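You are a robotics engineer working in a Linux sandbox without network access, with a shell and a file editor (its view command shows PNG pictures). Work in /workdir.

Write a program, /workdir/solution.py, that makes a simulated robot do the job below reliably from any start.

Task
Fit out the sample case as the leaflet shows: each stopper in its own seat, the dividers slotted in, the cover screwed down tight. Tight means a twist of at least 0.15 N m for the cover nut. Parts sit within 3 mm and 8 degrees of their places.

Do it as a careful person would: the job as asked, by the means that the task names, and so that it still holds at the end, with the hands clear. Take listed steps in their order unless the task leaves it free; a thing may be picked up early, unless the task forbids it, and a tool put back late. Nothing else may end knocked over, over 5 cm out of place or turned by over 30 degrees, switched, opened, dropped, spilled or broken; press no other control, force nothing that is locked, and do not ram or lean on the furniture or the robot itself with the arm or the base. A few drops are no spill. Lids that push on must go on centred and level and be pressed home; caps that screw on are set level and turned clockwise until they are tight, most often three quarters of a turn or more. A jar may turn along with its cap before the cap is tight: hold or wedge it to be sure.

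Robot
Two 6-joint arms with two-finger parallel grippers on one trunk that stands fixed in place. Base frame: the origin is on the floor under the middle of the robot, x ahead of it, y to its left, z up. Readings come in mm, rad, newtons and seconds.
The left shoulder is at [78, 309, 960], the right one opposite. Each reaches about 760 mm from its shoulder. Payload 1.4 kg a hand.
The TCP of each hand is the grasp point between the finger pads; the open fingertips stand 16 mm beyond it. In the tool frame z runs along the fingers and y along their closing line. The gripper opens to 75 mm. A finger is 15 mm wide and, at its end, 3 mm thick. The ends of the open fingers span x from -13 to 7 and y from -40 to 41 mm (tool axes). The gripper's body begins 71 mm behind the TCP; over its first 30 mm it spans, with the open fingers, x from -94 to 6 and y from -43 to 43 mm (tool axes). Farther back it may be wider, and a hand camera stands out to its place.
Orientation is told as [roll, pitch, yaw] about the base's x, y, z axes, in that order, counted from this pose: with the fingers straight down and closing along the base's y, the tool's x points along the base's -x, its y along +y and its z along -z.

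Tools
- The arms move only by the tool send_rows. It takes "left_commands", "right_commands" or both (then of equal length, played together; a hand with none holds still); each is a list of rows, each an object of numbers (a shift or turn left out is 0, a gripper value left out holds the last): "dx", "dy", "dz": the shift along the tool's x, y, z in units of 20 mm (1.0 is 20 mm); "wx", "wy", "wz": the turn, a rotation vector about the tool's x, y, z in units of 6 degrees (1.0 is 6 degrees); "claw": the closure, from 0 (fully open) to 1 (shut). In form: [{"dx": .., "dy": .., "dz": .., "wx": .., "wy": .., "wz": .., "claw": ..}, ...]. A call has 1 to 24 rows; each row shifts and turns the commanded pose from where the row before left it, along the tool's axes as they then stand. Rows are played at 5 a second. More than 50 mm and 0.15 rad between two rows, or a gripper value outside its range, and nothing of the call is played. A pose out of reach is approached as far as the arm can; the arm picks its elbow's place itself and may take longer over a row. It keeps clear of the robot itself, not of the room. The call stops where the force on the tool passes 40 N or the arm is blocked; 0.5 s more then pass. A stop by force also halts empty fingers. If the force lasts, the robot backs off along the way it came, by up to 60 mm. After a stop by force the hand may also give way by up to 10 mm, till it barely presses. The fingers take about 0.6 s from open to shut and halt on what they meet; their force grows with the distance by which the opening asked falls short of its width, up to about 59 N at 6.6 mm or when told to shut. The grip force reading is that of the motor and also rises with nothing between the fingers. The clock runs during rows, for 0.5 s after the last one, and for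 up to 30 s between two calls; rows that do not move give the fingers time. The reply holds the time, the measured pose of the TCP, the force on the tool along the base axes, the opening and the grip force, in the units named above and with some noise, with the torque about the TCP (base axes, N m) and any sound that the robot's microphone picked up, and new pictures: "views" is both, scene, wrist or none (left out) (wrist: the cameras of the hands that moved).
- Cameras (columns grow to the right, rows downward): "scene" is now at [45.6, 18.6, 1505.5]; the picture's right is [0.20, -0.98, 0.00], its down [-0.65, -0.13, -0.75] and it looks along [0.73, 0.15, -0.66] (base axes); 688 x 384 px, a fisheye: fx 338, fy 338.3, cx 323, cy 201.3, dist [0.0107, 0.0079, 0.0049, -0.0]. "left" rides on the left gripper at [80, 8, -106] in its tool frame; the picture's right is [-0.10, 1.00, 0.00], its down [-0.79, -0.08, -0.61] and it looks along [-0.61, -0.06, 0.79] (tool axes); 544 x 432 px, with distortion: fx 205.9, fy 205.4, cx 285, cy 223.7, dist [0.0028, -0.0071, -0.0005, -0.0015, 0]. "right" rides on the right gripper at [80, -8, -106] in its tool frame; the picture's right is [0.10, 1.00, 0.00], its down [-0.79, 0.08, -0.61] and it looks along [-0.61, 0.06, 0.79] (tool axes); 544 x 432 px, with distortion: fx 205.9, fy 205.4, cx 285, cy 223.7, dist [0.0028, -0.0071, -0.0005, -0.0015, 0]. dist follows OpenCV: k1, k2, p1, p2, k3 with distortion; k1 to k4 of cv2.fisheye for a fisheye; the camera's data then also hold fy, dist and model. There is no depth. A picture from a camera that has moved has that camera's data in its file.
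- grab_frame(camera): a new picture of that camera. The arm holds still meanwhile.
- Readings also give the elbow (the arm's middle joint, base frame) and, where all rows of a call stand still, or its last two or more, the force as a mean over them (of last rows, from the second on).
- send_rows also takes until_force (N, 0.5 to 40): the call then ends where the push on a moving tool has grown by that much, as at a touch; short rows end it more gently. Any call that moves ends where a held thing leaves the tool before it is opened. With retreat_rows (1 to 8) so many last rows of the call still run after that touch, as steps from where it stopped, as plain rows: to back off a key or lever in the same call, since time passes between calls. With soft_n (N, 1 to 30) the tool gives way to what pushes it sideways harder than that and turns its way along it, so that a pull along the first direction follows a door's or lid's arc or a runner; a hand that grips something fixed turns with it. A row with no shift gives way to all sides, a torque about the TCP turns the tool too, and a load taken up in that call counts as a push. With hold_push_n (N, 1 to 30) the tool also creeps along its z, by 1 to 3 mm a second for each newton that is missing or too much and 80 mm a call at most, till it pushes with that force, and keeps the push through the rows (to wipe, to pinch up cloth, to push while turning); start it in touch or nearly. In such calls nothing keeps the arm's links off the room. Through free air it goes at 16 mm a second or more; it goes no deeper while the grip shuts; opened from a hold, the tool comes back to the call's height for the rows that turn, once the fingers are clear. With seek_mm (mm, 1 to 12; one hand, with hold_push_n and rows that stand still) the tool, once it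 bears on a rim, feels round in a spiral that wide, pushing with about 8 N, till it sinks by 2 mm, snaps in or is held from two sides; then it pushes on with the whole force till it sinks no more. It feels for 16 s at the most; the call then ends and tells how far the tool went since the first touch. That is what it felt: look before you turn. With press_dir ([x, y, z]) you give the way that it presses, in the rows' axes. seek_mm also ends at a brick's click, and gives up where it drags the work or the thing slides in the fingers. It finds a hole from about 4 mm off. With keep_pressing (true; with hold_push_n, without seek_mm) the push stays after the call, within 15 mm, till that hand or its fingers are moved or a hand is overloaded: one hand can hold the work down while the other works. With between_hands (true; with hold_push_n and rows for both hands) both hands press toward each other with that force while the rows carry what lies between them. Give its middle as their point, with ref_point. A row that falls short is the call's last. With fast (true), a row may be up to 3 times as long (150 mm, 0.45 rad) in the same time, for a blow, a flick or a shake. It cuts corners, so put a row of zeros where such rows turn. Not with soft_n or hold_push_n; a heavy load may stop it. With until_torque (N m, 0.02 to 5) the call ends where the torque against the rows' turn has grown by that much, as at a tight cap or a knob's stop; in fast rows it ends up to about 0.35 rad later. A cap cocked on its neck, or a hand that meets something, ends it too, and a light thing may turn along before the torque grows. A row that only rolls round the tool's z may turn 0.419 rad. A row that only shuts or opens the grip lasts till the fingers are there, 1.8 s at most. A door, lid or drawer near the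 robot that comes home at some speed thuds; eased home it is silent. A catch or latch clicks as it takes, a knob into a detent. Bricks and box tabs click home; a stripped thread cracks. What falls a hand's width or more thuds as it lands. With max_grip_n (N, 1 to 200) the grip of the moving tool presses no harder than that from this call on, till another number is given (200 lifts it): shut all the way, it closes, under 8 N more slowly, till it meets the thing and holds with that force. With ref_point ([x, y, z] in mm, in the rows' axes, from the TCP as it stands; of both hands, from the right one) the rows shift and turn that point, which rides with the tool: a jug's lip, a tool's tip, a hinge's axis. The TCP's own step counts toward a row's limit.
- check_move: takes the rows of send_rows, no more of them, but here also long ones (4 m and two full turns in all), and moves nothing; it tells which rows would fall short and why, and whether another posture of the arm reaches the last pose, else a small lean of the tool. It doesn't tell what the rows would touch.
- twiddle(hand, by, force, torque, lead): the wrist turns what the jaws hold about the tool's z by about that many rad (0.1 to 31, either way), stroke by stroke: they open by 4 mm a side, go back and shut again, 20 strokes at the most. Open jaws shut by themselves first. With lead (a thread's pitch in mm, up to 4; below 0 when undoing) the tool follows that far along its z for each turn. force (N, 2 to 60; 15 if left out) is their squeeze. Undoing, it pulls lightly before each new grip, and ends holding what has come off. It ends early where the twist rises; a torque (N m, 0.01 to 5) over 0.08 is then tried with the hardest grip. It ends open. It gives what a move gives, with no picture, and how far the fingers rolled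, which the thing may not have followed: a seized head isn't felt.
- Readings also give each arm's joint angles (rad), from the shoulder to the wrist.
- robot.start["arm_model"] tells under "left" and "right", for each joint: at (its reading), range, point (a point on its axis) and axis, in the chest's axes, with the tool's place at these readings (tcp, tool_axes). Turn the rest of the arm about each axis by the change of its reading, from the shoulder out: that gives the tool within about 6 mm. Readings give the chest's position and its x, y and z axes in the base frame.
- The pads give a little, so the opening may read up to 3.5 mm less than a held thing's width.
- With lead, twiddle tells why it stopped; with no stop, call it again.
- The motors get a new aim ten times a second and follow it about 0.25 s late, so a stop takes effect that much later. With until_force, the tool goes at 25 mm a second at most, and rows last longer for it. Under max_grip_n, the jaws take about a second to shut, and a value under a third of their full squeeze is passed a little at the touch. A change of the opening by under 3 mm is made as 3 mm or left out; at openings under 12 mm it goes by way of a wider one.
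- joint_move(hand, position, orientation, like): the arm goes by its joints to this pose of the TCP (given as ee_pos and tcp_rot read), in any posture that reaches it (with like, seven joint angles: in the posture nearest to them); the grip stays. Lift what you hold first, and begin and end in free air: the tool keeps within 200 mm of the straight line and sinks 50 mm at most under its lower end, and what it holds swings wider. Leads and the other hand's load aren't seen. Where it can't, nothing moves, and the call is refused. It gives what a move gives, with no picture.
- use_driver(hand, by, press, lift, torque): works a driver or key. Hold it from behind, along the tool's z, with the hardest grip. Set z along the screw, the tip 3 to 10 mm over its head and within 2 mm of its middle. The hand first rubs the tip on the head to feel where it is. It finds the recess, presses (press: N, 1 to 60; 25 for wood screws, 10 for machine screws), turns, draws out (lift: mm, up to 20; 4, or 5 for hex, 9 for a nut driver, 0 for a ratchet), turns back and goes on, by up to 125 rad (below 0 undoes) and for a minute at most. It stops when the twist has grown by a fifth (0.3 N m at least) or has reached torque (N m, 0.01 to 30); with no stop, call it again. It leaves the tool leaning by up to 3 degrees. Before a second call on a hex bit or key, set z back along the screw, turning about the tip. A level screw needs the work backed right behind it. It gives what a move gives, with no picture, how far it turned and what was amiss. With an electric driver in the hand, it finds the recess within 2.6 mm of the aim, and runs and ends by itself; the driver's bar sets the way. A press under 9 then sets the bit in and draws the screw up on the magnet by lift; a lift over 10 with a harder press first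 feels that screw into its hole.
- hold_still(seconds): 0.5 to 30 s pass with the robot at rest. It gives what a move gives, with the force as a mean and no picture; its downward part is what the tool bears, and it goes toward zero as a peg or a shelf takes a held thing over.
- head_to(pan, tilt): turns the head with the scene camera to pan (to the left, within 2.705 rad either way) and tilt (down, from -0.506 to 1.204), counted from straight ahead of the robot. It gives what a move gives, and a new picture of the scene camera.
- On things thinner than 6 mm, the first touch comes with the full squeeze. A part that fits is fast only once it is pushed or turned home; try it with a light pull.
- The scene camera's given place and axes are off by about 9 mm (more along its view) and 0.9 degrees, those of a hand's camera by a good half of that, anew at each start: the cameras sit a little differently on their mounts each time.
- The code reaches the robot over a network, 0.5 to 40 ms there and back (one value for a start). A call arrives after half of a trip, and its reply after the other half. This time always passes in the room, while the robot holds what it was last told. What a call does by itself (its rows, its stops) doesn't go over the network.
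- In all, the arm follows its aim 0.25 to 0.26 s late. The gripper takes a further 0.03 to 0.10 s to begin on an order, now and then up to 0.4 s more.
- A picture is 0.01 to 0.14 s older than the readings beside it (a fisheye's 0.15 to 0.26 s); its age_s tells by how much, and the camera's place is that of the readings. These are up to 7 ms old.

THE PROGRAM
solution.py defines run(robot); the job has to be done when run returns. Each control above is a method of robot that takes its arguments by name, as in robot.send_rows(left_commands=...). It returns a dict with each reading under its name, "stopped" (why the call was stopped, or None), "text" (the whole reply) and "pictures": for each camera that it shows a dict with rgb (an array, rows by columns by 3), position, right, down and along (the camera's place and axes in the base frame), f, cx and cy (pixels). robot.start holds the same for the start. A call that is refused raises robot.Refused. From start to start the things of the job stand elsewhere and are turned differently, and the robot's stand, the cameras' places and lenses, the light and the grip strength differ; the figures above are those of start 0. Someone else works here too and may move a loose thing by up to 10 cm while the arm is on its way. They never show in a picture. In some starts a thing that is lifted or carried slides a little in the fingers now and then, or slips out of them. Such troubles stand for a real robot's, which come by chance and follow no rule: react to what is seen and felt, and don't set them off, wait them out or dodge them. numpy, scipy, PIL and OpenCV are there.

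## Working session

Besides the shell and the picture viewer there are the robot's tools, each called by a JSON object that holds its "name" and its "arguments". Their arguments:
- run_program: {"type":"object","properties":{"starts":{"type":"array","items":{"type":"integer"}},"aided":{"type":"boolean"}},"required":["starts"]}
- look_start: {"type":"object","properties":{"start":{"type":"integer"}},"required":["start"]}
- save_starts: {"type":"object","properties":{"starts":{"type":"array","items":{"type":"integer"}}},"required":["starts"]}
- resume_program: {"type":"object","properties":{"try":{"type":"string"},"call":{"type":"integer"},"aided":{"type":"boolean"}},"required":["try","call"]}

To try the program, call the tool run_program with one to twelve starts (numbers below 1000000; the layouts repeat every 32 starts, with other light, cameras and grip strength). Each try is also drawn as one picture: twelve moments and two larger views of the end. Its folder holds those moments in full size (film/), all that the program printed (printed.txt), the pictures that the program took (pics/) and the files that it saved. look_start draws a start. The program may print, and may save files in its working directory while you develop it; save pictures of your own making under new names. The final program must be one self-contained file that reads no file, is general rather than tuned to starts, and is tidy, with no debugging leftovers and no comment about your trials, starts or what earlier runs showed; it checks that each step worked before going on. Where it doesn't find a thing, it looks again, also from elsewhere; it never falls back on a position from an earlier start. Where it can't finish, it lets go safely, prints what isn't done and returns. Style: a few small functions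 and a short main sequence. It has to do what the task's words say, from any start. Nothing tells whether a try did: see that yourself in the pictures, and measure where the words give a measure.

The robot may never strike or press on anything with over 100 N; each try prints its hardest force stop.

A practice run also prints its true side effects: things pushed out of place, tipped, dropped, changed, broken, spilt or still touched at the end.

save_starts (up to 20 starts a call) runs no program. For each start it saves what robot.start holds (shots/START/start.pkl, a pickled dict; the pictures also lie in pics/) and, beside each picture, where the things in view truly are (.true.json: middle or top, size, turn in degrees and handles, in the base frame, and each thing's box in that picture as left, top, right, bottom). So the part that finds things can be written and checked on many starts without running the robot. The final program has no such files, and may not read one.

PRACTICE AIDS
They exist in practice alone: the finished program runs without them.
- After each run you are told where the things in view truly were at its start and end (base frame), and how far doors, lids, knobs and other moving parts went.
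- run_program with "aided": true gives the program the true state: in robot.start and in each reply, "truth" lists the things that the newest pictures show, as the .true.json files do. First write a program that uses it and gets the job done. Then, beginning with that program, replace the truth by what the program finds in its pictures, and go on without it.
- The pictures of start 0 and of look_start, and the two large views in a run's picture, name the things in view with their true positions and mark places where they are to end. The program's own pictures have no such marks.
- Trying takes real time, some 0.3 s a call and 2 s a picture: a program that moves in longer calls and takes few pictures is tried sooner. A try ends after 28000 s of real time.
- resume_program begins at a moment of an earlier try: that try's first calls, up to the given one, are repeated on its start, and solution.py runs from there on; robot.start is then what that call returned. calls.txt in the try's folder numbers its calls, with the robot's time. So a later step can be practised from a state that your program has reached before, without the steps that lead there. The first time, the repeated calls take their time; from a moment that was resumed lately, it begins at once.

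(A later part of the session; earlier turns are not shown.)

```bash
cd /workdir && cat src/10_arm.py src/20_vision.py src/30_models.py
```

```text
from functools import cache
from itertools import accumulate, product, takewhile

import cv2
import numpy as np
from scipy.ndimage import gaussian_filter1d, map_coordinates
from scipy.optimize import least_squares
from scipy.spatial import ConvexHull
from scipy.spatial.transform import Rotation

TABLE = 740.0
DOWN = np.diag([-1.0, 1.0, -1.0])
UP = np.array([0.0, 0, 1])


class Trouble(Exception):
    """A step that could not be done."""


def frame(p=(0, 0, 0), R=np.eye(3)):
    T = np.eye(4)
    T[:3, :3], T[:3, 3] = R, p
    return T


def turn(v):
    return cv2.Rodrigues(np.asarray(v, float))[0]


def angle(R):
    return Rotation.from_matrix(R[:3, :3]).as_rotvec()


def flat(x, y, z, yaw=0.0):
    return frame((x, y, z), turn((0, 0, np.radians(yaw))))


def heading(v):
    return np.degrees(np.arctan2(v[1], v[0]))


def put(T, points):
    return np.asarray(points, float) @ T[:3, :3].T + T[:3, 3]


def moved(T, shift):
    return frame(T[:3, 3] + shift, T[:3, :3])


def tool(p, azimuth, lean, roll=0.0):
    """The hand at p, its fingers leaning from straight down toward the azimuth."""
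    R = turn((0, 0, np.radians(azimuth))) @ turn((0, -np.radians(lean), 0)) @ DOWN
    return frame(p, R @ turn((0, 0, -np.radians(roll))))


def tips_at(p, azimuth, lean):
    """The hand with the lower edge of its fingertips level with p, and their middle over it."""
    return tool(p + 5.5 * np.sin(np.radians(lean)) * UP, azimuth, lean) @ frame((0, 0, -16))


def between(A, B, s):
    return frame(A[:3, 3] + s * (B[:3, 3] - A[:3, 3]), A[:3, :3] @ turn(s * angle(A[:3, :3].T @ B[:3, :3])))


inv = np.linalg.inv
norm = np.linalg.norm


# ---------------------------------------------------------------- the arms' geometry

UPPER, FORE, CROOK, WRIST, TOOL = 264.0, np.hypot(60, 245), np.arctan2(60, 245), 74.0, np.array([44, 0, 166.2])
LOW, HIGH = np.array([-2.5, -1.5, 0.45, -1.5, 0.07, -2.02]), np.array([2.5, 2.0, 3.0, 1.5, 3.07, 2.02])


class Linkage:
    """The geometry of one arm. The left one is the right one's mirror image."""

    def __init__(self, side):
        self.side, self.sign = side, 1 if side == "right" else -1
        self.base = np.array([60, -300 * self.sign, 960.0])

    def links(self, q):
        s = self.sign
        steps = [(self.base, (0, 0, s * q[0])), ((20, 0, 0), (0, q[1], 0)), ((0, 0, UPPER), (0, q[2], 0)),
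                 ((-60, 0, 245), (0, q[3], 0)), ((0, 0, WRIST), (s * (q[4] - np.pi / 2), 0, 0)),
                 ((0, 0, 0), (0, 0, s * q[5])), (TOOL, (0, 0, 0))]
        return list(accumulate((frame(p, turn(v)) for p, v in steps), np.matmul))

    def fk(self, q):
        return self.links(q)[-1]

    def jacobian(self, q, point=None):
        *links, tcp = self.links(q)
        axes = [T[:3, k] * s for T, k, s in zip(links, (2, 1, 1, 1, 0, 2), (self.sign, 1, 1, 1, self.sign, self.sign))]
        arms = (tcp[:3, 3] if point is None else point) - np.array(links)[:, :3, 3]
        return np.vstack([np.cross(axes, arms).T, np.transpose(axes)])

    def ik(self, T):
        """Joint angles for a pose; too far a pose gives an elbow angle below its limit."""
        x, y, z = T[:3, 3] - T[:3, :3] @ TOOL - self.base
        swing = np.arctan2(y, x)
        R = turn((0, 0, -swing)) @ T[:3, :3]
        pitch, wag, roll = np.arctan2(R[0, 2], R[2, 2]) % (2 * np.pi), -np.arcsin(R[1, 2]), np.arctan2(R[1, 0], R[1, 1])
        r, z = np.hypot(x, y) - 20 - WRIST * np.sin(pitch), z - WRIST * np.cos(pitch)
        bend = np.arccos(np.clip((r * r + z * z - UPPER ** 2 - FORE ** 2) / (2 * UPPER * FORE), -1, 1))
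        lift = np.arctan2(r, z) - np.arctan2(FORE * np.sin(bend), UPPER + FORE * np.cos(bend))
        elbow = bend + CROOK
        return np.array([self.sign * swing, lift, elbow, pitch - lift - elbow, self.sign * wag + np.pi / 2, self.sign * roll])

    @staticmethod
    def slack(q):
        """How far the joints stay from their limits, in rad."""
        return min((q - LOW).min(), (HIGH - q).min())


# ---------------------------------------------------------------- seeing
# Things are unions of convex bodies. Their outlines are fitted to the colour edges of a picture.

COLOURS = dict(table=(196, 180, 142), wood=(105, 58, 38), felt=(28, 56, 38), slot=(55, 30, 20), brass=(170, 120, 35),
               board=(56, 55, 60), cork=(190, 135, 85), pale=(200, 160, 110), brown=(135, 80, 45),
               black=(26, 24, 24), ply=(195, 148, 88), steel=(105, 98, 92), hand=(62, 60, 60),
               glass=(180, 175, 150), haze=(118, 116, 108), other=(90, 80, 70))
NAMES = list(COLOURS)


def tone(rgb):
    """Brightness and two hues, in which shading counts for little."""
    return np.log(np.asarray(rgb, np.float32) + 10) @ np.float32([[0.12, 0.8, 0.3], [0.12, -0.8, 0.3], [0.12, 0, -0.6]])


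TONES = tone([COLOURS[name] for name in NAMES])


class Body:
    def __init__(self, points, colour, trust=1.0):
        hull = ConvexHull(points)
        self.corners, self.colour, self.trust = hull.points[hull.vertices], NAMES.index(colour), trust
        self.middle = (self.corners.min(0) + self.corners.max(0)) / 2
        self.radius = norm(self.corners - self.middle, axis=1).max()
        self.planes = np.unique(hull.equations.round(6), axis=0)
        pairs = [(i, j, np.delete(hull.simplices[i], k)) for i, row in enumerate(hull.neighbors)
                 for k, j in enumerate(row) if i < j and hull.equations[i, :3] @ hull.equations[j, :3] < 0.99999]
        self.faces = hull.equations[[(i, j) for i, j, _ in pairs]]
        self.edges = hull.points[[ends for _, _, ends in pairs]]

    def outline(self, eye):
        facing = self.faces[..., :3] @ eye + self.faces[..., 3] > 0
        return self.edges[facing[:, 0] != facing[:, 1]]

    def hit(self, eye, rays):
        """How far each ray goes before it meets the body."""
        far = np.full(len(rays), np.inf)
        to = self.middle - eye
        near = np.flatnonzero(to @ to - (rays @ to) ** 2 < self.radius ** 2)
        slope = rays[near] @ self.planes[:, :3].T + 1e-12
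        cross = -(self.planes[:, :3] @ eye + self.planes[:, 3]) / slope
        enter, leave = np.where(slope < 0, cross, 0).max(1), np.where(slope > 0, cross, np.inf).min(1)
        far[near] = np.where(enter < leave, enter, np.inf)
        return far


class Thing:
    """A rigid thing. It may ride on another one, its base: a stopper on the tray, a nut in the hand."""

    def __init__(self, name, bodies, **traits):
        self.name, self.bodies, self.base, self.local = name, bodies, None, np.eye(4)
        self.seen, self.match, self.round, self.play = 0.0, 0.0, False, None
        self.__dict__.update(traits)

    pose = property(lambda self: self.base.pose @ self.local if self.base else self.local)
    place = property(lambda self: self.pose[:3, 3])
    yaw = property(lambda self: heading(self.pose[:3, 0]))
    corners = property(lambda self: np.vstack([body.corners for body in self.bodies]))

    def at(self, pose):
        self.local = inv(self.base.pose) @ pose if self.base else pose
        return self

    def on(self, base, local=None, play=None):
        """Lets the thing ride on a base; play is the spread of its pose there, if it sits loosely."""
        pose = self.pose if local is None else base.pose @ local
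        self.base, self.play = base, play
        return self.at(pose)

    def rides(self, other):
        return self is other or bool(self.base) and self.base.rides(other)

    def doubt(self, mm):
        """The spread of a shift by that much over its base, and of a turn that moves its outline as far."""
        return on_table(mm, 0 if self.round else min(np.degrees(mm / norm(self.corners[:, :2], axis=1).max()), 4))

    def gap(self, points):
        """About how near the points come to the thing; below 0 if one is inside."""
        local, corners = put(inv(self.pose), points), self.corners
        local = local[np.all((local > corners.min(0) - 30) & (local < corners.max(0) + 30), 1)]
        return min((local @ b.planes[:, :3].T + b.planes[:, 3]).max(1).min(initial=30) for b in self.bodies)


class View:
    """A picture, and the pose of its camera."""

    def __init__(self, picture, pose=None):
        self.data, self.rgb = picture, picture["rgb"].astype(np.float32)
        axes = np.transpose([picture[k] for k in ("right", "down", "along")])
        self.pose = frame(picture["position"], turn(angle(axes))) if pose is None else pose
        self.tones = cv2.GaussianBlur(tone(self.rgb), (0, 0), 0.7)
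        if picture["model"] == "fisheye":       # the head's camera is the paler one
            self.tones *= np.float32([1.2, 1.65, 1.65])

    def pixels(self, points):
        c, (k1, k2, k3, k4, *_) = put(inv(self.pose), points), self.data["dist"]
        x, y = np.moveaxis(c[..., :2] / np.maximum(c[..., 2:], 1.0), -1, 0)
        r2 = np.clip(x * x + y * y, 1e-12, 5)
        if self.data["model"] == "fisheye":
            t = np.arctan(np.sqrt(r2))
            k = t * (1 + k1 * t ** 2 + k2 * t ** 4 + k3 * t ** 6 + k4 * t ** 8) / np.sqrt(r2)
            x, y = x * k, y * k
        else:
            k = 1 + k1 * r2 + k2 * r2 ** 2
            x, y = x * k + 2 * k3 * x * y + k4 * (r2 + 2 * x * x), y * k + k3 * (r2 + 2 * y * y) + 2 * k4 * x * y
        return np.stack([self.data["f"] * x + self.data["cx"], self.data["fy"] * y + self.data["cy"]], -1)

    def sample(self, image, uv):
        uv = uv.astype(np.float32)
        return cv2.remap(image, uv[..., 0], uv[..., 1], cv2.INTER_CUBIC, borderMode=cv2.BORDER_REPLICATE)

    def cast(self, things, points):
        """For the ray to each point: the number of the first body met, and its distance."""
        rays = points - self.pose[:3, 3]
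        rays /= norm(rays, axis=1)[:, None]
        far = np.array([body.hit(put(inv(t.pose), self.pose[:3, 3]), rays @ t.pose[:3, :3])
                        for t in things for body in t.bodies])
        return np.where(np.isfinite(far.min(0)), far.argmin(0), -1), far.min(0)

    def colours(self, things, points):
        """What is expected in the direction of each point."""
        palette = np.array([body.colour for t in things for body in t.bodies] + [NAMES.index("other")])
        return palette[self.cast(things, points.reshape(-1, 3))[0]].reshape(points.shape[:-1])

    def shows(self, points):
        uv, size = self.pixels(points), np.array(self.rgb.shape[1::-1])
        return np.all((uv > 4) & (uv < size - 5), -1) & (put(inv(self.pose), points)[..., 2] > 20)

    def outlines(self, things, wanted, gap=3.0):
        """Points on the visible outlines of the wanted things, with what is expected at either side."""
        eye, f, found = self.pose[:3, 3], self.data["f"], []
        bodies = [(t, body) for t in things for body in t.bodies]
        for number, (thing, body) in enumerate(bodies):
            if thing in wanted and body.trust:
                ends = put(thing.pose, body.outline(put(inv(thing.pose), eye)))
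                rays = (ends - eye) / norm(ends - eye, axis=2)[..., None]
                length = np.r_[0, np.cumsum(norm(rays[:, 1] - rays[:, 0], axis=1))] * f
                at = np.arange(gap / 2, length[-1], gap)
                edge = np.searchsorted(length, at) - 1
                share = ((at - length[edge]) / np.diff(length)[edge])[:, None]
                points = ends[edge, 0] * (1 - share) + ends[edge, 1] * share
                out = np.cross(points - eye, ends[edge, 1] - ends[edge, 0])
                out *= (np.sign(out @ (eye - put(thing.pose, body.middle))) / norm(out, axis=1))[:, None]
                found.append(np.c_[points, out, np.full(len(at), number)])
        found = np.vstack(found)
        found = found[self.shows(found[:, :3])]
        points, out, number = found[:, :3], found[:, 3:6], found[:, 6].astype(int)
        far = norm(points - eye, axis=1)
        nudge = out * (far / f)[:, None]
        first, depth = self.cast(things, np.vstack([points + k * nudge for k in (-0.2, -1.2, 0.4, 1.8)]))
        first, depth = first.reshape(4, -1), depth.reshape(4, -1)
        colours = np.array([body.colour for _, body in bodies] + [NAMES.index("other")])[first]
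        good = (first[0] == number) & (colours[1] == colours[0]) & (colours[2] == colours[3]) \
            & (colours[2] != colours[0]) & (depth[2:].min(0) > far - 0.04 * far)
        owners = np.array([wanted.index(t) if t in wanted else -1 for t, _ in bodies])
        trust = np.array([body.trust for _, body in bodies])
        return points[good], out[good], owners[number[good]], trust[number[good]], colours[0, good], colours[2, good]

    def edges(self, points, out, inside, outside, reach):
        """How like the expected edge the picture is, at each whole pixel across the outline."""
        uv = self.pixels(points)
        along = self.pixels(points + np.cross(out, points - self.pose[:3, 3]) * 0.002) - uv
        normal = along[:, ::-1] * [1, -1] / norm(along, axis=1)[:, None]
        normal *= np.sign(((self.pixels(points + 0.3 * out) - uv) * normal).sum(1))[:, None]
        line = uv[:, None] + normal[:, None] * np.arange(-reach - 1, reach + 2)[:, None]
        tones = self.sample(self.tones, line)
        change, wanted = tones[:, 2:] - tones[:, :-2], TONES[outside] - TONES[inside]
        size = norm(wanted, axis=1)[:, None]
        rise = np.maximum(np.einsum("nlc,nc->nl", change, wanted / size), 0)
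        rise *= rise / (norm(change, axis=2) + 1e-3)
        peak = rise / (np.maximum(rise, np.maximum(np.roll(rise, 1, 1), np.roll(rise, -1, 1))) + 1e-6)
        return uv, normal, np.tanh((rise / (0.3 * size + 0.02)) ** 2) * peak ** 3

    def sharpen(self, uv, normal, offset):
        """The edge near each offset, to a fraction of a pixel."""
        steps = np.arange(-2.5, 2.6, 0.5)
        rgb = self.sample(self.rgb, uv[:, None] + normal[:, None] * (offset[:, None] + steps)[..., None])
        slope = np.einsum("nlc,nc->nl", rgb[:, 2:] - rgb[:, :-2], rgb[:, -2] - rgb[:, 1])
        weight = np.maximum(slope - 0.5 * slope.max(1)[:, None], 0) + 1e-6
        return offset + weight @ steps[1:-1] / weight.sum(1)


def twist(v):
    return frame(v[:3], turn(v[3:]))


def spread(mm, degrees):
    return np.r_[np.broadcast_to(mm, 3), np.radians(np.broadcast_to(degrees, 3))]


def on_table(mm, degrees):
    return spread((mm, mm, 0), (0, 0, degrees))


def fit(view, things, loose, wanted=None, hand=None, sway=np.zeros(6)):
    """Moves the loose things ({thing: spread}), and sways the camera along with its hand,
    until the outlines of the wanted things lie on the picture's edges. Tells what share of them does."""
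    wanted = list(wanted or loose)
    scale = np.concatenate([sway] + list(loose.values()))
    free, pivot = np.flatnonzero(scale), frame((hand or view).pose[:3, 3])
    camera, grip, starts = view.pose, hand and hand.pose, [thing.local for thing in loose]

    def apply(x):
        v = np.zeros(len(scale))
        v[free] = x * scale[free]
        shift = pivot @ twist(v[:6]) @ inv(pivot)
        view.pose = shift @ camera
        if hand:
            hand.at(shift @ grip)
        for thing, start, own in zip(loose, starts, v[6:].reshape(-1, 6)):
            thing.local = start @ twist(own)

    def slopes(points, out, owner, uv, normal):
        pull = out * (((view.pixels(points + 0.1 * out) - uv) * normal).sum(1) / 0.1)[:, None]
        movers = [(pivot, -1.0 * np.array([not t.rides(hand) for t in wanted]))]
        movers += [(thing.pose, np.array([t.rides(thing) for t in wanted])) for thing in loose]
        parts = [np.c_[pull @ T[:3, :3], np.cross(points - T[:3, 3], pull) @ T[:3, :3]] * follows[owner, None]
                 for T, follows in movers]
        return (np.hstack(parts) * scale)[:, free]

    x, rng = np.zeros(len(free)), np.random.default_rng(0)
    for stage in range(4):
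        points, out, owner, trust, inside, outside = view.outlines(things, wanted, 3.0 if stage else 4.0)
        if len(points) < 6:
            apply(0 * x)
            for thing in wanted:
                thing.seen = thing.match = 0.0
            return 0.0
        uv, normal, _ = view.edges(points, out, inside, outside, 0)
        J = slopes(points, out, owner, uv, normal)
        doubt = max(np.percentile(norm(J, axis=1), 80) / (1, 3.5, 99, 99)[stage], 1.0)
        reach = int(min(2.5 * doubt + 3, 60))
        score = view.edges(points, out, inside, outside, reach)[2]
        if stage < 2:
            x = x + search(score * trust[:, None], J, x, doubt, 1 / (1, 3.5)[stage], rng)
        else:
            close = score * np.exp(-(np.arange(-reach, reach + 1) / 2.5) ** 2)
            offset, weight = view.sharpen(uv, normal, close.argmax(1) - reach), close.max(1) * trust
            step = np.zeros(len(x))
            for width in (2.0, 1.2, 0.8, 0.6, 0.6):
                w = weight / (1 + ((offset - J @ step) / width) ** 2) ** 2
                info = (J.T * w) @ J + np.eye(len(x))
                step = np.linalg.solve(info, (J.T * w) @ offset - x)
            x = x + step
        apply(x)
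    hits = (close.max(1) > 0.25) & (np.abs(offset - J @ step) < 1.2)
    for k, thing in enumerate(wanted):
        thing.seen = trust[owner == k].sum()
        thing.match = (trust * hits)[owner == k].sum() / (thing.seen + 3)
    telling = np.abs(J) / np.abs(J).max(0).clip(1e-9) * trust[:, None]
    weakest = ((hits @ telling + 0.5) / (telling.sum(0) + 1)).min()
    log("      m %.2f w %.2f" % (hits @ trust / (trust.sum() + 3), weakest))  # DEV
    return (hits @ trust / (trust.sum() + 3) + weakest) / 2


def search(score, J, x, doubt, width, rng):
    """The step that puts most outline points on edges: tries many, then narrows down around the best."""
    reach, rows = score.shape[1] // 2, np.arange(len(score))
    best = np.zeros((1, len(x)))
    for blur in np.geomspace(max(doubt / 3, 0.8), 0.8, 6):
        soft = np.tanh(gaussian_filter1d(score, blur, axis=1, mode="constant") * blur * 2)
        soft[:, [0, -1]] = 0
        if len(best) == 1:
            tries = rng.normal(size=(1500, len(x))) * 1.2 * width
        else:
            shape = np.linalg.cholesky(inv(J.T @ J / len(J) / blur ** 2 * len(x) / 2 + np.eye(len(x)) * 4 / width ** 2))
            tries = np.repeat(best, 50, 0) + rng.normal(size=(50 * len(best), len(x))) @ shape.T
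        tries = np.vstack([best, tries])
        at = np.clip(np.rint(tries @ J.T).astype(int) + reach, 0, 2 * reach)
        worth = soft[rows, at].sum(1) - (0.5 + 0.002 * len(rows)) * ((x + tries) ** 2).sum(1)
        best = tries[np.argsort(-worth)[:12]]
    return best[0]


def grid(centre, half, step, z):
    xs, ys = (c + np.arange(-(h // step), h // step + 1) * step for c, h in zip(centre, np.broadcast_to(half, 2)))
    return np.stack(np.broadcast_arrays(xs[:, None], ys[None], z), -1)


def likeness(view, things, points):
    """How like each known colour the picture is at the points, the light being judged by the table."""
    table = grid((600, 0), (200, 560), 12, TABLE)
    table = table[view.shows(table) & (view.colours(things, table) == NAMES.index("table"))]
    tint = np.median(view.sample(view.tones, view.pixels(table[None]))[0], 0) - TONES[0] if len(table) else 0
    off = (view.sample(view.tones, view.pixels(points)) - tint)[..., None, :] - TONES
    return np.float32(1 / (1 + ((off / (0.13, 0.13, 0.13)) ** 2).sum(-1)))


def spot(view, things, thing, centre, half, yaws, z=TABLE, count=1):
    """The poses in an area at which a thing, and what rides on it, best explains the picture's colours."""
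    parts, others = [t for t in things if t.rides(thing)], [t for t in things if not t.rides(thing)]
    size = max(norm(put(inv(thing.pose) @ t.pose, t.corners), axis=1).max() for t in parts) + 30
    step, before = min(size / 22, 5.0), thing.local
    patch, area = grid(centre, size, step, z), grid(centre, np.add(half, size), step, z)
    like, behind = likeness(view, others, area), view.colours(others, area)
    open_ = np.float32(view.shows(area) & (behind != NAMES.index("hand")))
    explained = np.take_along_axis(like, behind[..., None], -1)[..., 0]
    mean = lambda image, mask: cv2.matchTemplate(image * open_, np.float32(mask / mask.sum()), cv2.TM_CCORR)
    scores = []
    for yaw in yaws:
        thing.at(flat(*centre[:2], z, yaw))
        labels = view.colours(parts, patch)
        inside = ~np.isin(labels, (NAMES.index("other"), NAMES.index("glass")))
        rim = cv2.dilate(np.uint8(inside), np.ones((7, 7))) > cv2.dilate(np.uint8(inside), np.ones((3, 3)))
        gain = sum(mean(like[..., k] - explained, labels == k) * np.mean(labels[inside] == k) for k in set(labels[inside]))
        scores.append(gain + 0.5 * mean(explained - 0.6, rim))
    thing.local, scores, found = before, np.array(scores), []
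    places = area[len(patch) // 2:, len(patch) // 2:][:scores.shape[1], :scores.shape[2]]
    for _ in range(count):
        k, i, j = np.unravel_index(scores.argmax(), scores.shape)
        found.append((scores[k, i, j], flat(*places[i, j], yaws[k])))
        scores[:, norm(places - places[i, j], axis=2) < 24] = -1
    return found


# ---------------------------------------------------------------- what the things are like (mm)
# A thing's origin is the middle of its foot. The case's x is its short axis; a divider's x is its normal.

FLOOR, WALL, STUD_TOP, BOARD, SHEET = 8.4, 46.4, 60.3, 8.0, 3.0
RING, BOX = 4.0, 10.0       # the heights of the seats' rims
STUDS = [(x, y) for y in (158, -158) for x in (55, -55)]
SLOTS = (90, 30, -30, -90)
RACK_PLACES = (-54, -18, 18, 54)


def block(xs, ys, zs, colour, bevel=0.2, trust=1.0):
    corners = np.array([(x, y, z) for x in xs for y in ys for z in zs], float)
    inward = -np.sign(corners - corners.mean(0)) * bevel
    return Body(np.vstack([corners + inward * keep for keep in 1 - np.eye(3)]), colour, trust)


def drum(foot, top, zs, colour, pose=np.eye(4), trust=1.0, bevel=0.9, sides=24):
    """A cylinder or cone about z, from its diameters."""
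    profile = [(foot / 2 - bevel, zs[0]), (foot / 2, zs[0] + bevel), (top / 2, zs[1] - bevel), (top / 2 - bevel, zs[1])]
    around = np.arange(sides) * 2 * np.pi / sides
    return Body(put(pose, [(r * np.cos(a), r * np.sin(a), z) for r, z in profile for a in around]), colour, trust)


def make_table():
    return Thing("table", [block((340, 1000), (-600, 600), (TABLE - 30, TABLE), "table", trust=0)])


def make_tray():
    return Thing("tray", [block((-69.5, 69.5), (-124.3, 124.3), (0, BOARD), "board", 0.7)])


def make_case(stoppers):
    bodies = [block((-78, 78), (-166, 166), (0, FLOOR - 0.1), "wood", 1.1),
              block((-68, 68), (-148, 148), (2, FLOOR), "felt", 0.01, 0)]
    for s in (-1, 1):
        bodies += [block((s * 72, s * 78), (-166, 166), (FLOOR - 2, WALL), "wood", 0.6),
                   block((-78, 78), (s * 152, s * 166), (FLOOR - 2, WALL), "wood", 0.6),
                   block((s * 68, s * 73), (-152, 152), (FLOOR - 0.3, WALL), "wood"),
                   block((-72, 72), (s * 148, s * 153), (FLOOR - 0.3, WALL), "wood"),
                   block((-2.4, 2.4), (s * 147.9, s * 149), (FLOOR, WALL - 3), "slot", 0.01, 0.5)]
        bodies += [block((s * 67.9, s * 69), (y - 2.4, y + 2.4), (FLOOR, WALL - 3), "slot", 0.01, 0.5) for y in SLOTS]
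    for stopper in stoppers:
        (x, y, _), rim = stopper.corners.max(0) + 3.5, (FLOOR - 1, FLOOR + (RING if stopper.round else BOX))
        body = drum(2 * x, 2 * x, rim, "felt", bevel=0.1) if stopper.round else block((-x, x), (-y, y), rim, "felt")
        bodies.append(Body(body.corners + stopper.seat[:3, 3] - FLOOR * UP, "felt", 0))
    return Thing("case", bodies)


def make_stud():
    return Thing("stud", [drum(4.8, 4.8, (-1, STUD_TOP - WALL), "brass", sides=12)], round=True)


def lying_cork(name, length, width, colour, home, seat):
    axis = frame((0, 0, width / 2), turn((0, np.pi / 2, 0)))
    return Thing(name, [drum(width, width, (-length / 2, length / 2), colour, axis)], width=width, hold=width / 2 - 4,
                 home=flat(-36, home, BOARD), seat=flat(-35, seat, FLOOR))


def upright_stopper(name, foot, top, height, home, seat, head=0, colour="cork"):
    bodies = [drum(foot, foot, (0, head), colour), drum(top, top, (head - 1, height), "pale")] if head else \
        [drum(foot, top, (0, height), colour)]
    return Thing(name, bodies, width=top if head else (foot + top) / 2, hold=max(head + 3.5, height - 18), round=True,
                 home=flat(36, home, BOARD), seat=flat(35, seat, FLOOR))


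def make_stoppers():
    """In the leaflet's order: the lying corks, then the upright stoppers."""
    return [lying_cork("long wine cork", 53.8, 25, "pale", -51, 120),
            lying_cork("natural wine cork", 44.8, 24, "cork", 102, 60),
            lying_cork("fat sparkling cork", 47.8, 30, "cork", -102, 0),
            lying_cork("dark granule cork", 43.6, 23, "brown", 51, -60),
            lying_cork("short wine cork", 32.8, 22, "cork", 0, -120),
            upright_stopper("plastic-top stopper", 28.5, 19.5, 31.5, 0, 120, 12.2, "black"),
            upright_stopper("wood-top stopper", 33.6, 19.5, 33.7, -102, 60, 14.4, "wood"),
            upright_stopper("jar bung", 40, 35.7, 25.4, 102, 0),
            upright_stopper("metal-top stopper", 30.5, 19.5, 32.6, 51, -60, 13.4, "brass"),
            upright_stopper("tapered flask cork", 22, 18.3, 33.1, -51, -120)]


def make_rack(name, half, clip, places):
    clips = [block((x + s * 2.5, x + s * 8.3), (y - 8, y + 8), (BOARD - 1, 19.7), "black", 0.7)
             for x in places for s in (-1, 1) for y in (-clip, clip)]
    return Thing(name, [block((-half[0], half[0]), (-half[1], half[1]), (0, BOARD), "steel", 0.7)] + clips)


def make_long_divider():
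    ends = [-151.5] + [y + s * 2.4 for y in SLOTS[::-1] for s in (-1, 1)] + [151.5]
    bodies = [block((-2, 2), ys, (0, 37), "ply") for ys in zip(ends[::2], ends[1::2])]
    return Thing("long divider", bodies + [block((-2, 2), (-151.5, 151.5), (0, 18.5), "ply")],
                 width=4, half=151.5, hold=112)


def make_short_divider():
    bodies = [block((-2, 2), (s * 2.4, s * 71.5), (0, 37), "ply") for s in (-1, 1)]
    return Thing("short divider", bodies + [block((-2, 2), (-71.5, 71.5), (18.5, 37), "ply")],
                 width=4, half=71.5, hold=40)


def make_cover(colour="glass"):
    return Thing("cover", [block((-8, 8), (-30, 30), (SHEET, 25.1), "wood", 3),
                           block((-78, 78), (-166.2, 166.2), (0, SHEET), colour)], width=16, seat=flat(0, 0, WALL))


def make_nut():
    return Thing("cover nut", [drum(25.3, 25.3, (2.8, 11), "brass", bevel=0.7), drum(14, 14, (0, 4), "brass", trust=0),
                               drum(6.6, 6.6, (10, 11.02), "slot", trust=0.5, bevel=0.01, sides=12)],
                 width=25.3, round=True)


FINGER = [(16, -5.2, 0, 2.8), (2.5, -18.9, 0.3, 5.2), (-10.2, -28, 0.6, 7.5), (-45, -65, 4, 21.8), (-62, -80, 3, 27)]


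@cache
def hand_bodies(opening):
    """FINGER gives sections along the tool's z: the far edge's x, and the y of the inner and the outer face."""
    bodies = [Body([(x, s * (y + opening / 2), z) for z, far, *ys in FINGER[a:b] for x in (5.5, far) for y in ys], "hand", trust)
              for s in (-1, 1) for a, b, trust in ((0, 3, 1), (2, 4, 1), (3, 5, 0))]
    return bodies + [block((-94, 9), (-62, 62), (-120, -57), "hand", trust=0)]


@cache
def hand_points(opening):
    """Points all over the fingers, the palm and the camera's housing."""
    zs = np.r_[16:-20:-3, -20:-63:-7]
    far, inner, outer = (np.interp(-zs, [-row[0] for row in FINGER], [row[k] for row in FINGER]) for k in (1, 2, 3))
    points = [np.c_[5.5 + (far - 5.5) * share, s * (y + opening / 2), zs]
              for share in (0, 0.33, 0.67, 1) for y in (inner, outer) for s in (-1, 1)]
    palm = [(x, y, z) for x in (-94, -40, 9) for y in (-55, 0, 55) for z in (-62, -100)]
    return np.vstack(points + [palm, np.array(list(np.ndindex(2, 2, 2))) * [34, 54, 34] + [68, -27, -130]])
```

```bash
cd /workdir && cat src/40_motion.py src/50_bench.py
```

```text
# ---------------------------------------------------------------- moving an arm with soft, sticky joints

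LAG = np.array([4.5, 21, 14, 11, 9, 8]) / 1000      # how far a sliding joint trails its command
BIAS = np.array([0, -2, -2, -2, 0, 0]) / 1000       # the command that leaves a joint unloaded
STICK = np.array([10, 27, 17, 13, 10, 12]) / 1000   # the short pulse that just makes a joint slip
STIFFNESS = np.array([80, 80, 80, 10, 10, 10]) * 1000.0
CLEAR = TABLE + 115                                 # the height at which a hand passes over everything


class Arm(Linkage):
    """The hand is truly at drift @ fk(q + offsets) @ tip, and its camera at hand @ eye."""

    def __init__(self, robot, side):
        super().__init__(side)
        self.robot, self.hand = robot, Thing("hand", [])
        self.offsets, self.tip, self.drift = np.zeros(6), np.eye(4), np.eye(4)
        self.stick, self.q, self.backlash = np.array([STICK, STICK]), np.zeros(6), np.zeros(6)
        self.read(robot.start)
        self.eye = inv(self.reading) @ View(robot.start["pictures"][side]).pose
        self.sync()

    pose = property(lambda self: self.hand.pose)

    def true(self, q):
        return self.drift @ self.fk(q + self.backlash + self.offsets) @ self.tip

    def solve(self, T):
        return self.ik(inv(self.drift) @ T @ inv(self.tip)) - self.offsets - self.backlash

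    def room(self, T):
        return self.slack(self.solve(T))

    def facing(self, p, lean, roll=0.0):
        return tool(p, heading(p - self.base), lean, self.sign * roll)

    def over(self, p, lean=0, roll=0.0, ahead=0.0):
        """The hand at p, or that far behind it, leaning outward by at least that much and by as much as it takes to reach."""
        poses = [self.facing(p, more, roll) @ frame((0, 0, -ahead)) for more in range(lean, 58, 2)]
        return next((T for T in poses if self.room(T) > 0.2), poses[-1])

    def lifted(self, T, mm):
        """The pose raised by the shoulder alone, which takes no more reach."""
        return self.true(self.solve(T) - [0, mm / norm(T[:2, 3] - self.base[:2]), 0, 0, 0, 0])

    def read(self, reply):
        R = Rotation.from_euler("xyz", reply[self.side + "_tcp_rot"]).as_matrix() @ DOWN
        self.reading, self.opening = frame(reply[self.side + "_ee_pos"], R), reply[self.side + "_grip_width"]
        before, self.q, self.reply = self.q, self.ik(self.reading), reply
        self.backlash[0] = np.clip(self.backlash[0] + before[0] - self.q[0], -0.0025, 0.0025)
        self.hand.at(self.true(self.q)).bodies = hand_bodies(round(self.opening, 1))

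    def view(self):
        return View(self.robot.grab_frame(camera=self.side)["pictures"][self.side], self.pose @ self.eye)

    def sync(self):
        """Makes the commanded pose known, by commanding the present one outright."""
        self.aim = self.reading
        rpy = Rotation.from_matrix(self.aim[:3, :3] @ DOWN).as_euler("xyz")
        self.read(self.robot.joint_move(hand=self.side, position=self.aim[:3, 3].tolist(), orientation=rpy.tolist()))

    def send(self, rows, **options):
        for k in range(0, len(rows), 24):
            self.read(self.robot.send_rows(**{self.side + "_commands": rows[k:k + 24]}, **options))
            if self.reply["stopped"]:
                why = self.reply["stopped"]
                self.sync()
                raise Trouble(f"the {self.side} arm was stopped: {why}")

    def play(self, commands, **options):
        """Plays joint commands, one a row."""
        rows = []
        for q in commands:
            start, goal = self.aim, self.fk(np.clip(q, LOW - 0.05, HIGH + 0.03))
            whole = inv(start) @ goal
            n = int(max(norm(whole[:3, 3]) / 48, norm(angle(whole)) / 0.14)) + 1
            for k in range(n):
                pose = between(start, goal, (k + 1) / n)
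                step, self.aim = inv(self.aim) @ pose, pose
                values = np.r_[step[:3, 3] / 20, np.degrees(angle(step)) / 6].tolist()
                rows.append(dict(zip(("dx", "dy", "dz", "wx", "wy", "wz"), values)))
        self.send(rows, **options)

    def jaws(self, opening, force=200):
        self.send([{"claw": float(np.clip(1 - opening / 75, 0, 1))}], max_grip_n=force)

    def follow(self, path, push=0.0, **options):
        """Follows joint angles, commanding ahead by what friction holds back, and pushing down with that force."""
        way = np.clip(np.diff(np.vstack([self.q, path]), axis=0) / 0.004, -1, 1)
        commands = list(path + BIAS + way * LAG - [self.jacobian(q)[2] * push / STIFFNESS for q in path])
        self.play(commands + commands[-1:], **options)

    def line(self, goals, step):
        path, start = [], self.pose
        for goal in goals:
            whole = inv(start) @ goal
            n = int(max(norm(whole[:3, 3]), 300 * norm(angle(whole))) / step) + 1
            path += [self.solve(between(start, goal, (k + 1) / n)) for k in range(n)]
            start = goal

    def glide(self, *goals, step=15.0, **options):
        path = self.line(goals, step)
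        if min(map(self.slack, path)) < -0.03:
            raise Trouble(f"the {self.side} arm can't reach {goals[-1][:3, 3].round()}")
        self.follow(path, **options)

    def raised(self, T, z):
        """The pose lifted to at least that height, and leant outward and drawn in if it takes that."""
        T, outward = moved(T, UP * max(z - T[2, 3], 0)), flat(0, 0, 0, heading(T[:3, 3] - self.base))
        poses = [frame(T[:3, 3] - 100 * lean * outward[:3, 0], turn(-lean * outward[:3, 1]) @ T[:3, :3])
                 for lean in np.arange(0, 0.4, 0.02)]
        return next((P for P in poses if self.room(P) > 0.02), T)

    def travel(self, goal, clear=CLEAR, step=35.0):
        """Goes up, across and down."""
        self.drift = np.eye(4)
        self.sync()
        across = start, end = self.raised(self.pose, clear), self.raised(goal, clear)
        if min(map(self.slack, self.line(across, step))) < 0:
            across = [self.raised(self.true(q), clear) for q in np.linspace(self.solve(start), self.solve(end), 12)]
        self.glide(*across, goal, step=step)

    def rest(self):
        self.travel(self.facing(np.array([300, -480 * self.sign, 950]), 10))

    def landing(self, goal, marks, joints):
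        """Where the marks (points that ride with the hand) would land if only these joints moved:
        the joint angles, the sideways miss in mm and the tilt in degrees."""
        q = self.q.copy()
        for _ in range(4):
            T = self.true(q)
            J = np.array([self.jacobian(q + self.offsets, p) for p in put(T, marks)])
            miss, tilt = put(goal, marks) - put(T, marks), angle(goal @ inv(T))
            rows = np.vstack([*J[:, :2], *0.2 * J[:, 2:3], 30 * J[:, 2].mean(0), 15 * J[0, 3:]])
            wants = np.r_[miss[:, :2].ravel(), 0.2 * miss[:, 2], 30 * miss[:, 2].mean(), 15 * tilt]
            q[joints] += np.linalg.lstsq(rows[:, joints], wants)[0]
        return q, norm(miss[:, :2], axis=1).max(), np.degrees(norm(tilt))

    def nudge(self, change):
        """Moves joints a little by a short pulse, and learns how much of it their friction takes."""
        start, way, size = self.q, np.sign(change), np.abs(change)
        side = (way > 0).astype(int), range(6)
        pulse = start + BIAS + way * (self.stick[side] + size + np.minimum(size * [0.6, 0, 0.2, 0.6, 0.6, 0.6], 0.007))
        self.play([pulse, pulse, start + BIAS + change])
        short = way * np.clip(start + change - self.q, -0.006, 0.006)
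        self.stick[side] = np.clip(self.stick[side] + 0.5 * short, 0.4 * STICK, 2 * STICK)
        log("    nudge", change * 1000, (self.q - start) * 1000)  # DEV

    def height(self, goal, marks):
        return (put(self.pose, marks) - put(goal, marks))[:, 2].mean()

    def poise(self, goal, marks, within, above=0.0, tilt=1.2):
        """Sets the hand that far above the goal, such that lowering the shoulder alone lands the marks on it."""
        play = 1.2 + 0.25 * above
        levers = np.array([500, 500, 500, 240, 170, 44 + norm(marks, axis=1).max()])
        for _ in range(16):
            _, miss, lean = self.landing(goal, marks, [1])
            log("   poise %.2f %.2f h %.1f" % (miss, lean, self.height(goal, marks)))  # DEV
            if miss < within and lean < 1.5 * tilt and abs(self.height(goal, marks) - above) < play:
                return True
            q, miss, lean = self.landing(goal, marks, [1, 3, 4, 5])
            if miss > 0.6 * within or lean > tilt:
                q = self.solve(goal)
            change = q - self.q - [0, above / norm(goal[:2, 3] - self.base[:2]), 0, 0, 0, 0]
            self.nudge(change * (np.abs(change) * levers > [0.7, 0.7 * play, 2, 0.4 * within, 0.3 * within, 0.3 * within]))
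        return False

    def lower(self, goal, marks, beyond=0.0):
        """Lowers the shoulder alone to that far beyond the goal. Tells how high above the goal the marks stay."""
        q, start = self.landing(moved(goal, -beyond * UP), marks, [1])[0], self.q
        steps = int(abs(q[1] - start[1]) / 0.008) + 1
        way = np.sign(q - start) * (LAG + STICK) / 2
        self.play([start + (q - start) * min(k / steps, 1) + way + BIAS for k in range(1, steps + 2)])
        return self.height(goal, marks)

    def press(self, force, point):
        """Bears down on what lies under the point."""
        load = self.jacobian(self.q + self.offsets, point)[2] * -force / STIFFNESS
        push = self.q + BIAS + [0, LAG[1], 0, 0, 0, 0]
        self.play([push + load * share for share in (0.3, 0.7, 1, 1)])

    def relax(self):
        self.play([self.q + BIAS])


# ---------------------------------------------------------------- knowing where things are

GOOD, FINE = 0.42, 0.62                             # how well an outline has to match, and how well it should
SWAY = spread((0, 0, 1.5), (0.3, 0.3, 0))           # how far a calibrated hand may be off in height and tilt
IN_CLIPS = spread((0.1, 2, 0), (0, 2, 0))           # how a divider sits in its rack


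class Bench:
    """The robot, and what it knows of the things on the table."""

    def __init__(self, robot):
        self.robot, self.left, self.right = robot, Arm(robot, "left"), Arm(robot, "right")
        self.arms = self.left, self.right
        self.table, self.tray, self.cover = make_table(), make_tray(), make_cover()
        self.long_rack = make_rack("long rack", (18, 70), 60, (0,))
        self.short_rack = make_rack("short rack", (72, 55), 45, RACK_PLACES)
        self.stoppers = [t.on(self.tray, t.home) for t in make_stoppers()]
        self.case = make_case(self.stoppers)
        self.long_divider = make_long_divider().on(self.long_rack, flat(0, 0, BOARD), IN_CLIPS)
        self.short_dividers = [make_short_divider().on(self.short_rack, flat(x, 0, BOARD), IN_CLIPS) for x in RACK_PLACES]
        self.studs = [make_stud().on(self.case, flat(x, y, WALL)) for x, y in STUDS]
        self.nuts = [make_nut() for _ in STUDS]
        self.things, self.sights, self.scene_pose = [self.table], [], None

    def group(self, thing):
        return [t for t in self.things if t.rides(thing)]

    def in_view(self, arm):
        return self.things + [self.left.hand, self.right.hand] if arm else self.things

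    def other(self, arm):
        return self.left if arm is self.right else self.right

    def scene(self):
        for arm in self.arms:
            arm.rest()
        return View(self.robot.grab_frame(camera="scene")["pictures"]["scene"], self.scene_pose)

    def align(self, view, arm, loose, wanted=None, sway=SWAY, starts=(None,), widths=(1, 3), good=GOOD):
        """Fits the loose things to the picture, from several starts and ever more widely until it matches well.
        Keeps the best fit, if it is good enough."""
        things = self.in_view(arm)
        wanted = wanted or [t for t in self.things if any(map(t.rides, loose))]
        state = lambda: (view.pose, [(t.local, t.seen, t.match) for t in things])

        def restore(camera, rest):
            view.pose = camera
            for thing, own in zip(things, rest):
                thing.local, thing.seen, thing.match = own

        before = state()
        best, kept = good, None
        for start, width in product(starts, widths):
            restore(*before)
            if start is not None:
                next(iter(loose)).at(start)
            match = fit(view, things, {t: s * width for t, s in loose.items()}, wanted, arm and arm.hand, sway)
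            show(view, things, wanted, match)  # DEV
            if match > best:
                best, kept = match, state()
            if match > FINE:
                break
        if best < 0.6: restore(*before); dump(self, view, arm, loose, wanted, sway)  # DEV
        restore(*kept or before)
        if arm:
            arm.drift = arm.pose @ inv(arm.true(arm.q)) @ arm.drift
        return bool(kept)

    def search(self, view, arm, thing, centre, half, yaws, z=TABLE, sway=SWAY):
        """Looks for a thing in an area of a picture."""
        yaws = [thing.yaw] if thing.round else yaws
        poses = [pose for _, pose in spot(view, self.in_view(arm), thing, centre, half, yaws, z, count=3)]
        return self.align(view, arm, {thing: thing.doubt(4)}, sway=sway, starts=poses)

    def find(self, view, thing, centre, half, yaws, riders=()):
        self.things += [thing, *riders]
        if not self.search(view, None, thing, centre, half, yaws, sway=np.zeros(6)):
            raise Trouble(f"the {thing.name} isn't to be seen")

    def observe_held(self, arm, thing, view=None):
        """Corrects a thing's place in the fingers, where it can slide and tip between the pads."""
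        across = np.abs(thing.local[1, :3])
        slip = spread(1.2 - across, 0.3 + across * min(60 / np.abs(thing.corners).max(), 2))
        slip[5] *= not thing.round
        return self.align(view or arm.view(), arm, {thing: slip}, sway=np.zeros(6))

    def observe_across(self, helper, plate):
        """Corrects a held divider's place within its own plane, as the other hand sees it against the case."""
        view = helper.view()
        self.align(view, helper, {}, self.group(self.case), spread(2, 0.4), good=0.3)
        return self.align(view, helper, {plate: spread((0, 1.5, 1.5), (1.2, 0, 0))}, sway=np.zeros(6), good=0.3)

    def observe(self, arm, thing, mm=2.0, view=None, good=GOOD):
        """Corrects a thing's place on its base, as this arm sees it now."""
        view = view or arm.view()
        thing = thing if thing.play is None else thing.base
        loose = {thing: thing.doubt(mm)} | {t: t.play for t in self.group(thing) if t.play is not None}
        if not (self.align(view, arm, loose, good=good)
                or self.search(view, arm, thing, thing.place, 40, thing.yaw + np.arange(-12, 13, 4), thing.place[2])):
            raise Trouble(f"the {thing.name} isn't where it was")

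    def ease(self, arm, T, opening, beside):
        """How much room a hand pose leaves the joints, and the fingers among the other things."""
        room = min(arm.room(T), arm.room(moved(T, 30 * UP)))
        if room < 0.03:
            return room - 99
        points = put(T, hand_points(opening))
        return min(20 * room, 7) + min(min(t.gap(points) for t in self.things if t is not beside), 5)

    def roomiest(self, arm, poses, opening, beside):
        return max(poses, key=lambda T: self.ease(arm, T, opening, beside))

    def calibrate(self):
        """Looks at the case from many sides to learn where the hands and their cameras truly are."""
        for arm in self.arms:
            arm.jaws(40)
            eyes = []
            for x, y, z, lean, roll in POSTS:
                arm.travel(arm.over(self.case.place + [x, -y * arm.sign, z], lean, roll))
                view, case = arm.view(), self.case.pose
                sway = spread((0, 0, 8), (2, 2, 0)) / (1 + len(eyes)) ** 0.5
                if self.search(view, arm, self.case, self.case.place, 50, self.case.yaw + np.arange(-9, 10, 3), sway=sway):
                    sight, held = inv(self.case.pose) @ view.pose, arm.pose
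                    fit(view, self.in_view(arm), {arm.hand: spread(6 / (1 + len(eyes)), 0.4)})
                    if arm.hand.match > GOOD:
                        eye = inv(arm.pose) @ view.pose
                        eyes.append(np.r_[eye[:3, 3], angle(eye)])
                        arm.eye = twist(np.median(eyes, 0))
                    self.sights.append((arm, arm.q + arm.backlash, sight))
                    self.case.at(case)
                    self.adjust()
            if len(eyes) < 3:
                raise Trouble(f"the {arm.side} hand's camera doesn't see the case and the fingers")
            log(arm.side, "eyes", len(eyes), np.std(eyes, 0) * [1, 1, 1, 57, 57, 57])  # DEV
            arm.rest()

    def adjust(self):
        """Sets the joint offsets and the case's place so that they explain all sights of the case."""
        start = self.case.pose

        def misses(x):
            self.case.at(start @ flat(20 * x[0], 20 * x[1], 0, 3 * x[2]))
            for arm, own in zip(self.arms, x[3:].reshape(2, 12)):
                arm.offsets, arm.tip, arm.drift = own[:6] * 0.025, twist(own[6:] * spread(1.5, 0.4)), np.eye(4)
            errors = [inv(arm.true(q - arm.backlash)) @ self.case.pose @ sight @ inv(arm.eye) for arm, q, sight in self.sights]
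            errors = np.array([np.r_[E[:3, 3], 250 * angle(E)] for E in errors]).ravel()
            return np.r_[errors / (1 + (errors / 4) ** 2) ** 0.25, x]

        misses(least_squares(misses, np.zeros(27), ftol=1e-4).x)
        if len(self.sights) % 8 == 0: log("  adjust", np.array([np.r_[E[:3, 3], 250 * angle(E)] for E in [inv(arm.true(q - arm.backlash)) @ self.case.pose @ sight @ inv(arm.eye) for arm, q, sight in self.sights]]).std(0), self.case.place, self.case.yaw)  # DEV

    def survey(self):
        """Finds the case, calibrates all three cameras on it, and then finds the rest."""
        self.robot.head_to(pan=0, tilt=0.9)
        view = self.scene()
        self.find(view, self.case, (585, 0), 130, range(-30, 31, 3), self.studs)
        seen = self.case.pose
        self.calibrate()
        self.scene_pose = self.case.pose @ inv(seen) @ view.pose
        view = self.scene()
        self.align(view, None, {}, [self.case], spread(8, (0.7, 0.7, 1)))
        self.scene_pose = view.pose
        self.find(view, self.tray, (505, -345), 140, range(-40, 41, 4), self.stoppers)
        self.find(view, self.short_rack, (715, -310), 140, range(-60, 61, 6), self.short_dividers)
        self.find(view, self.long_rack, (725, -20), (120, 180), range(-30, 31, 3), [self.long_divider])
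        self.find(view, self.cover, (625, 315), 150, range(50, 131, 5))
        for nut in self.nuts:
            self.find(view, nut, (470, 0), (110, 240), [0])


POSTS = [(-60, 130, 170, 20, 0), (-20, 90, 125, 28, 0), (-30, 120, 120, 14, 95), (-40, 50, 115, 22, -95),
         (-140, 60, 120, 0, 0), (-120, 130, 115, 0, -60), (-10, 0, 115, 38, 30), (-110, -50, 120, 20, -30)]
```

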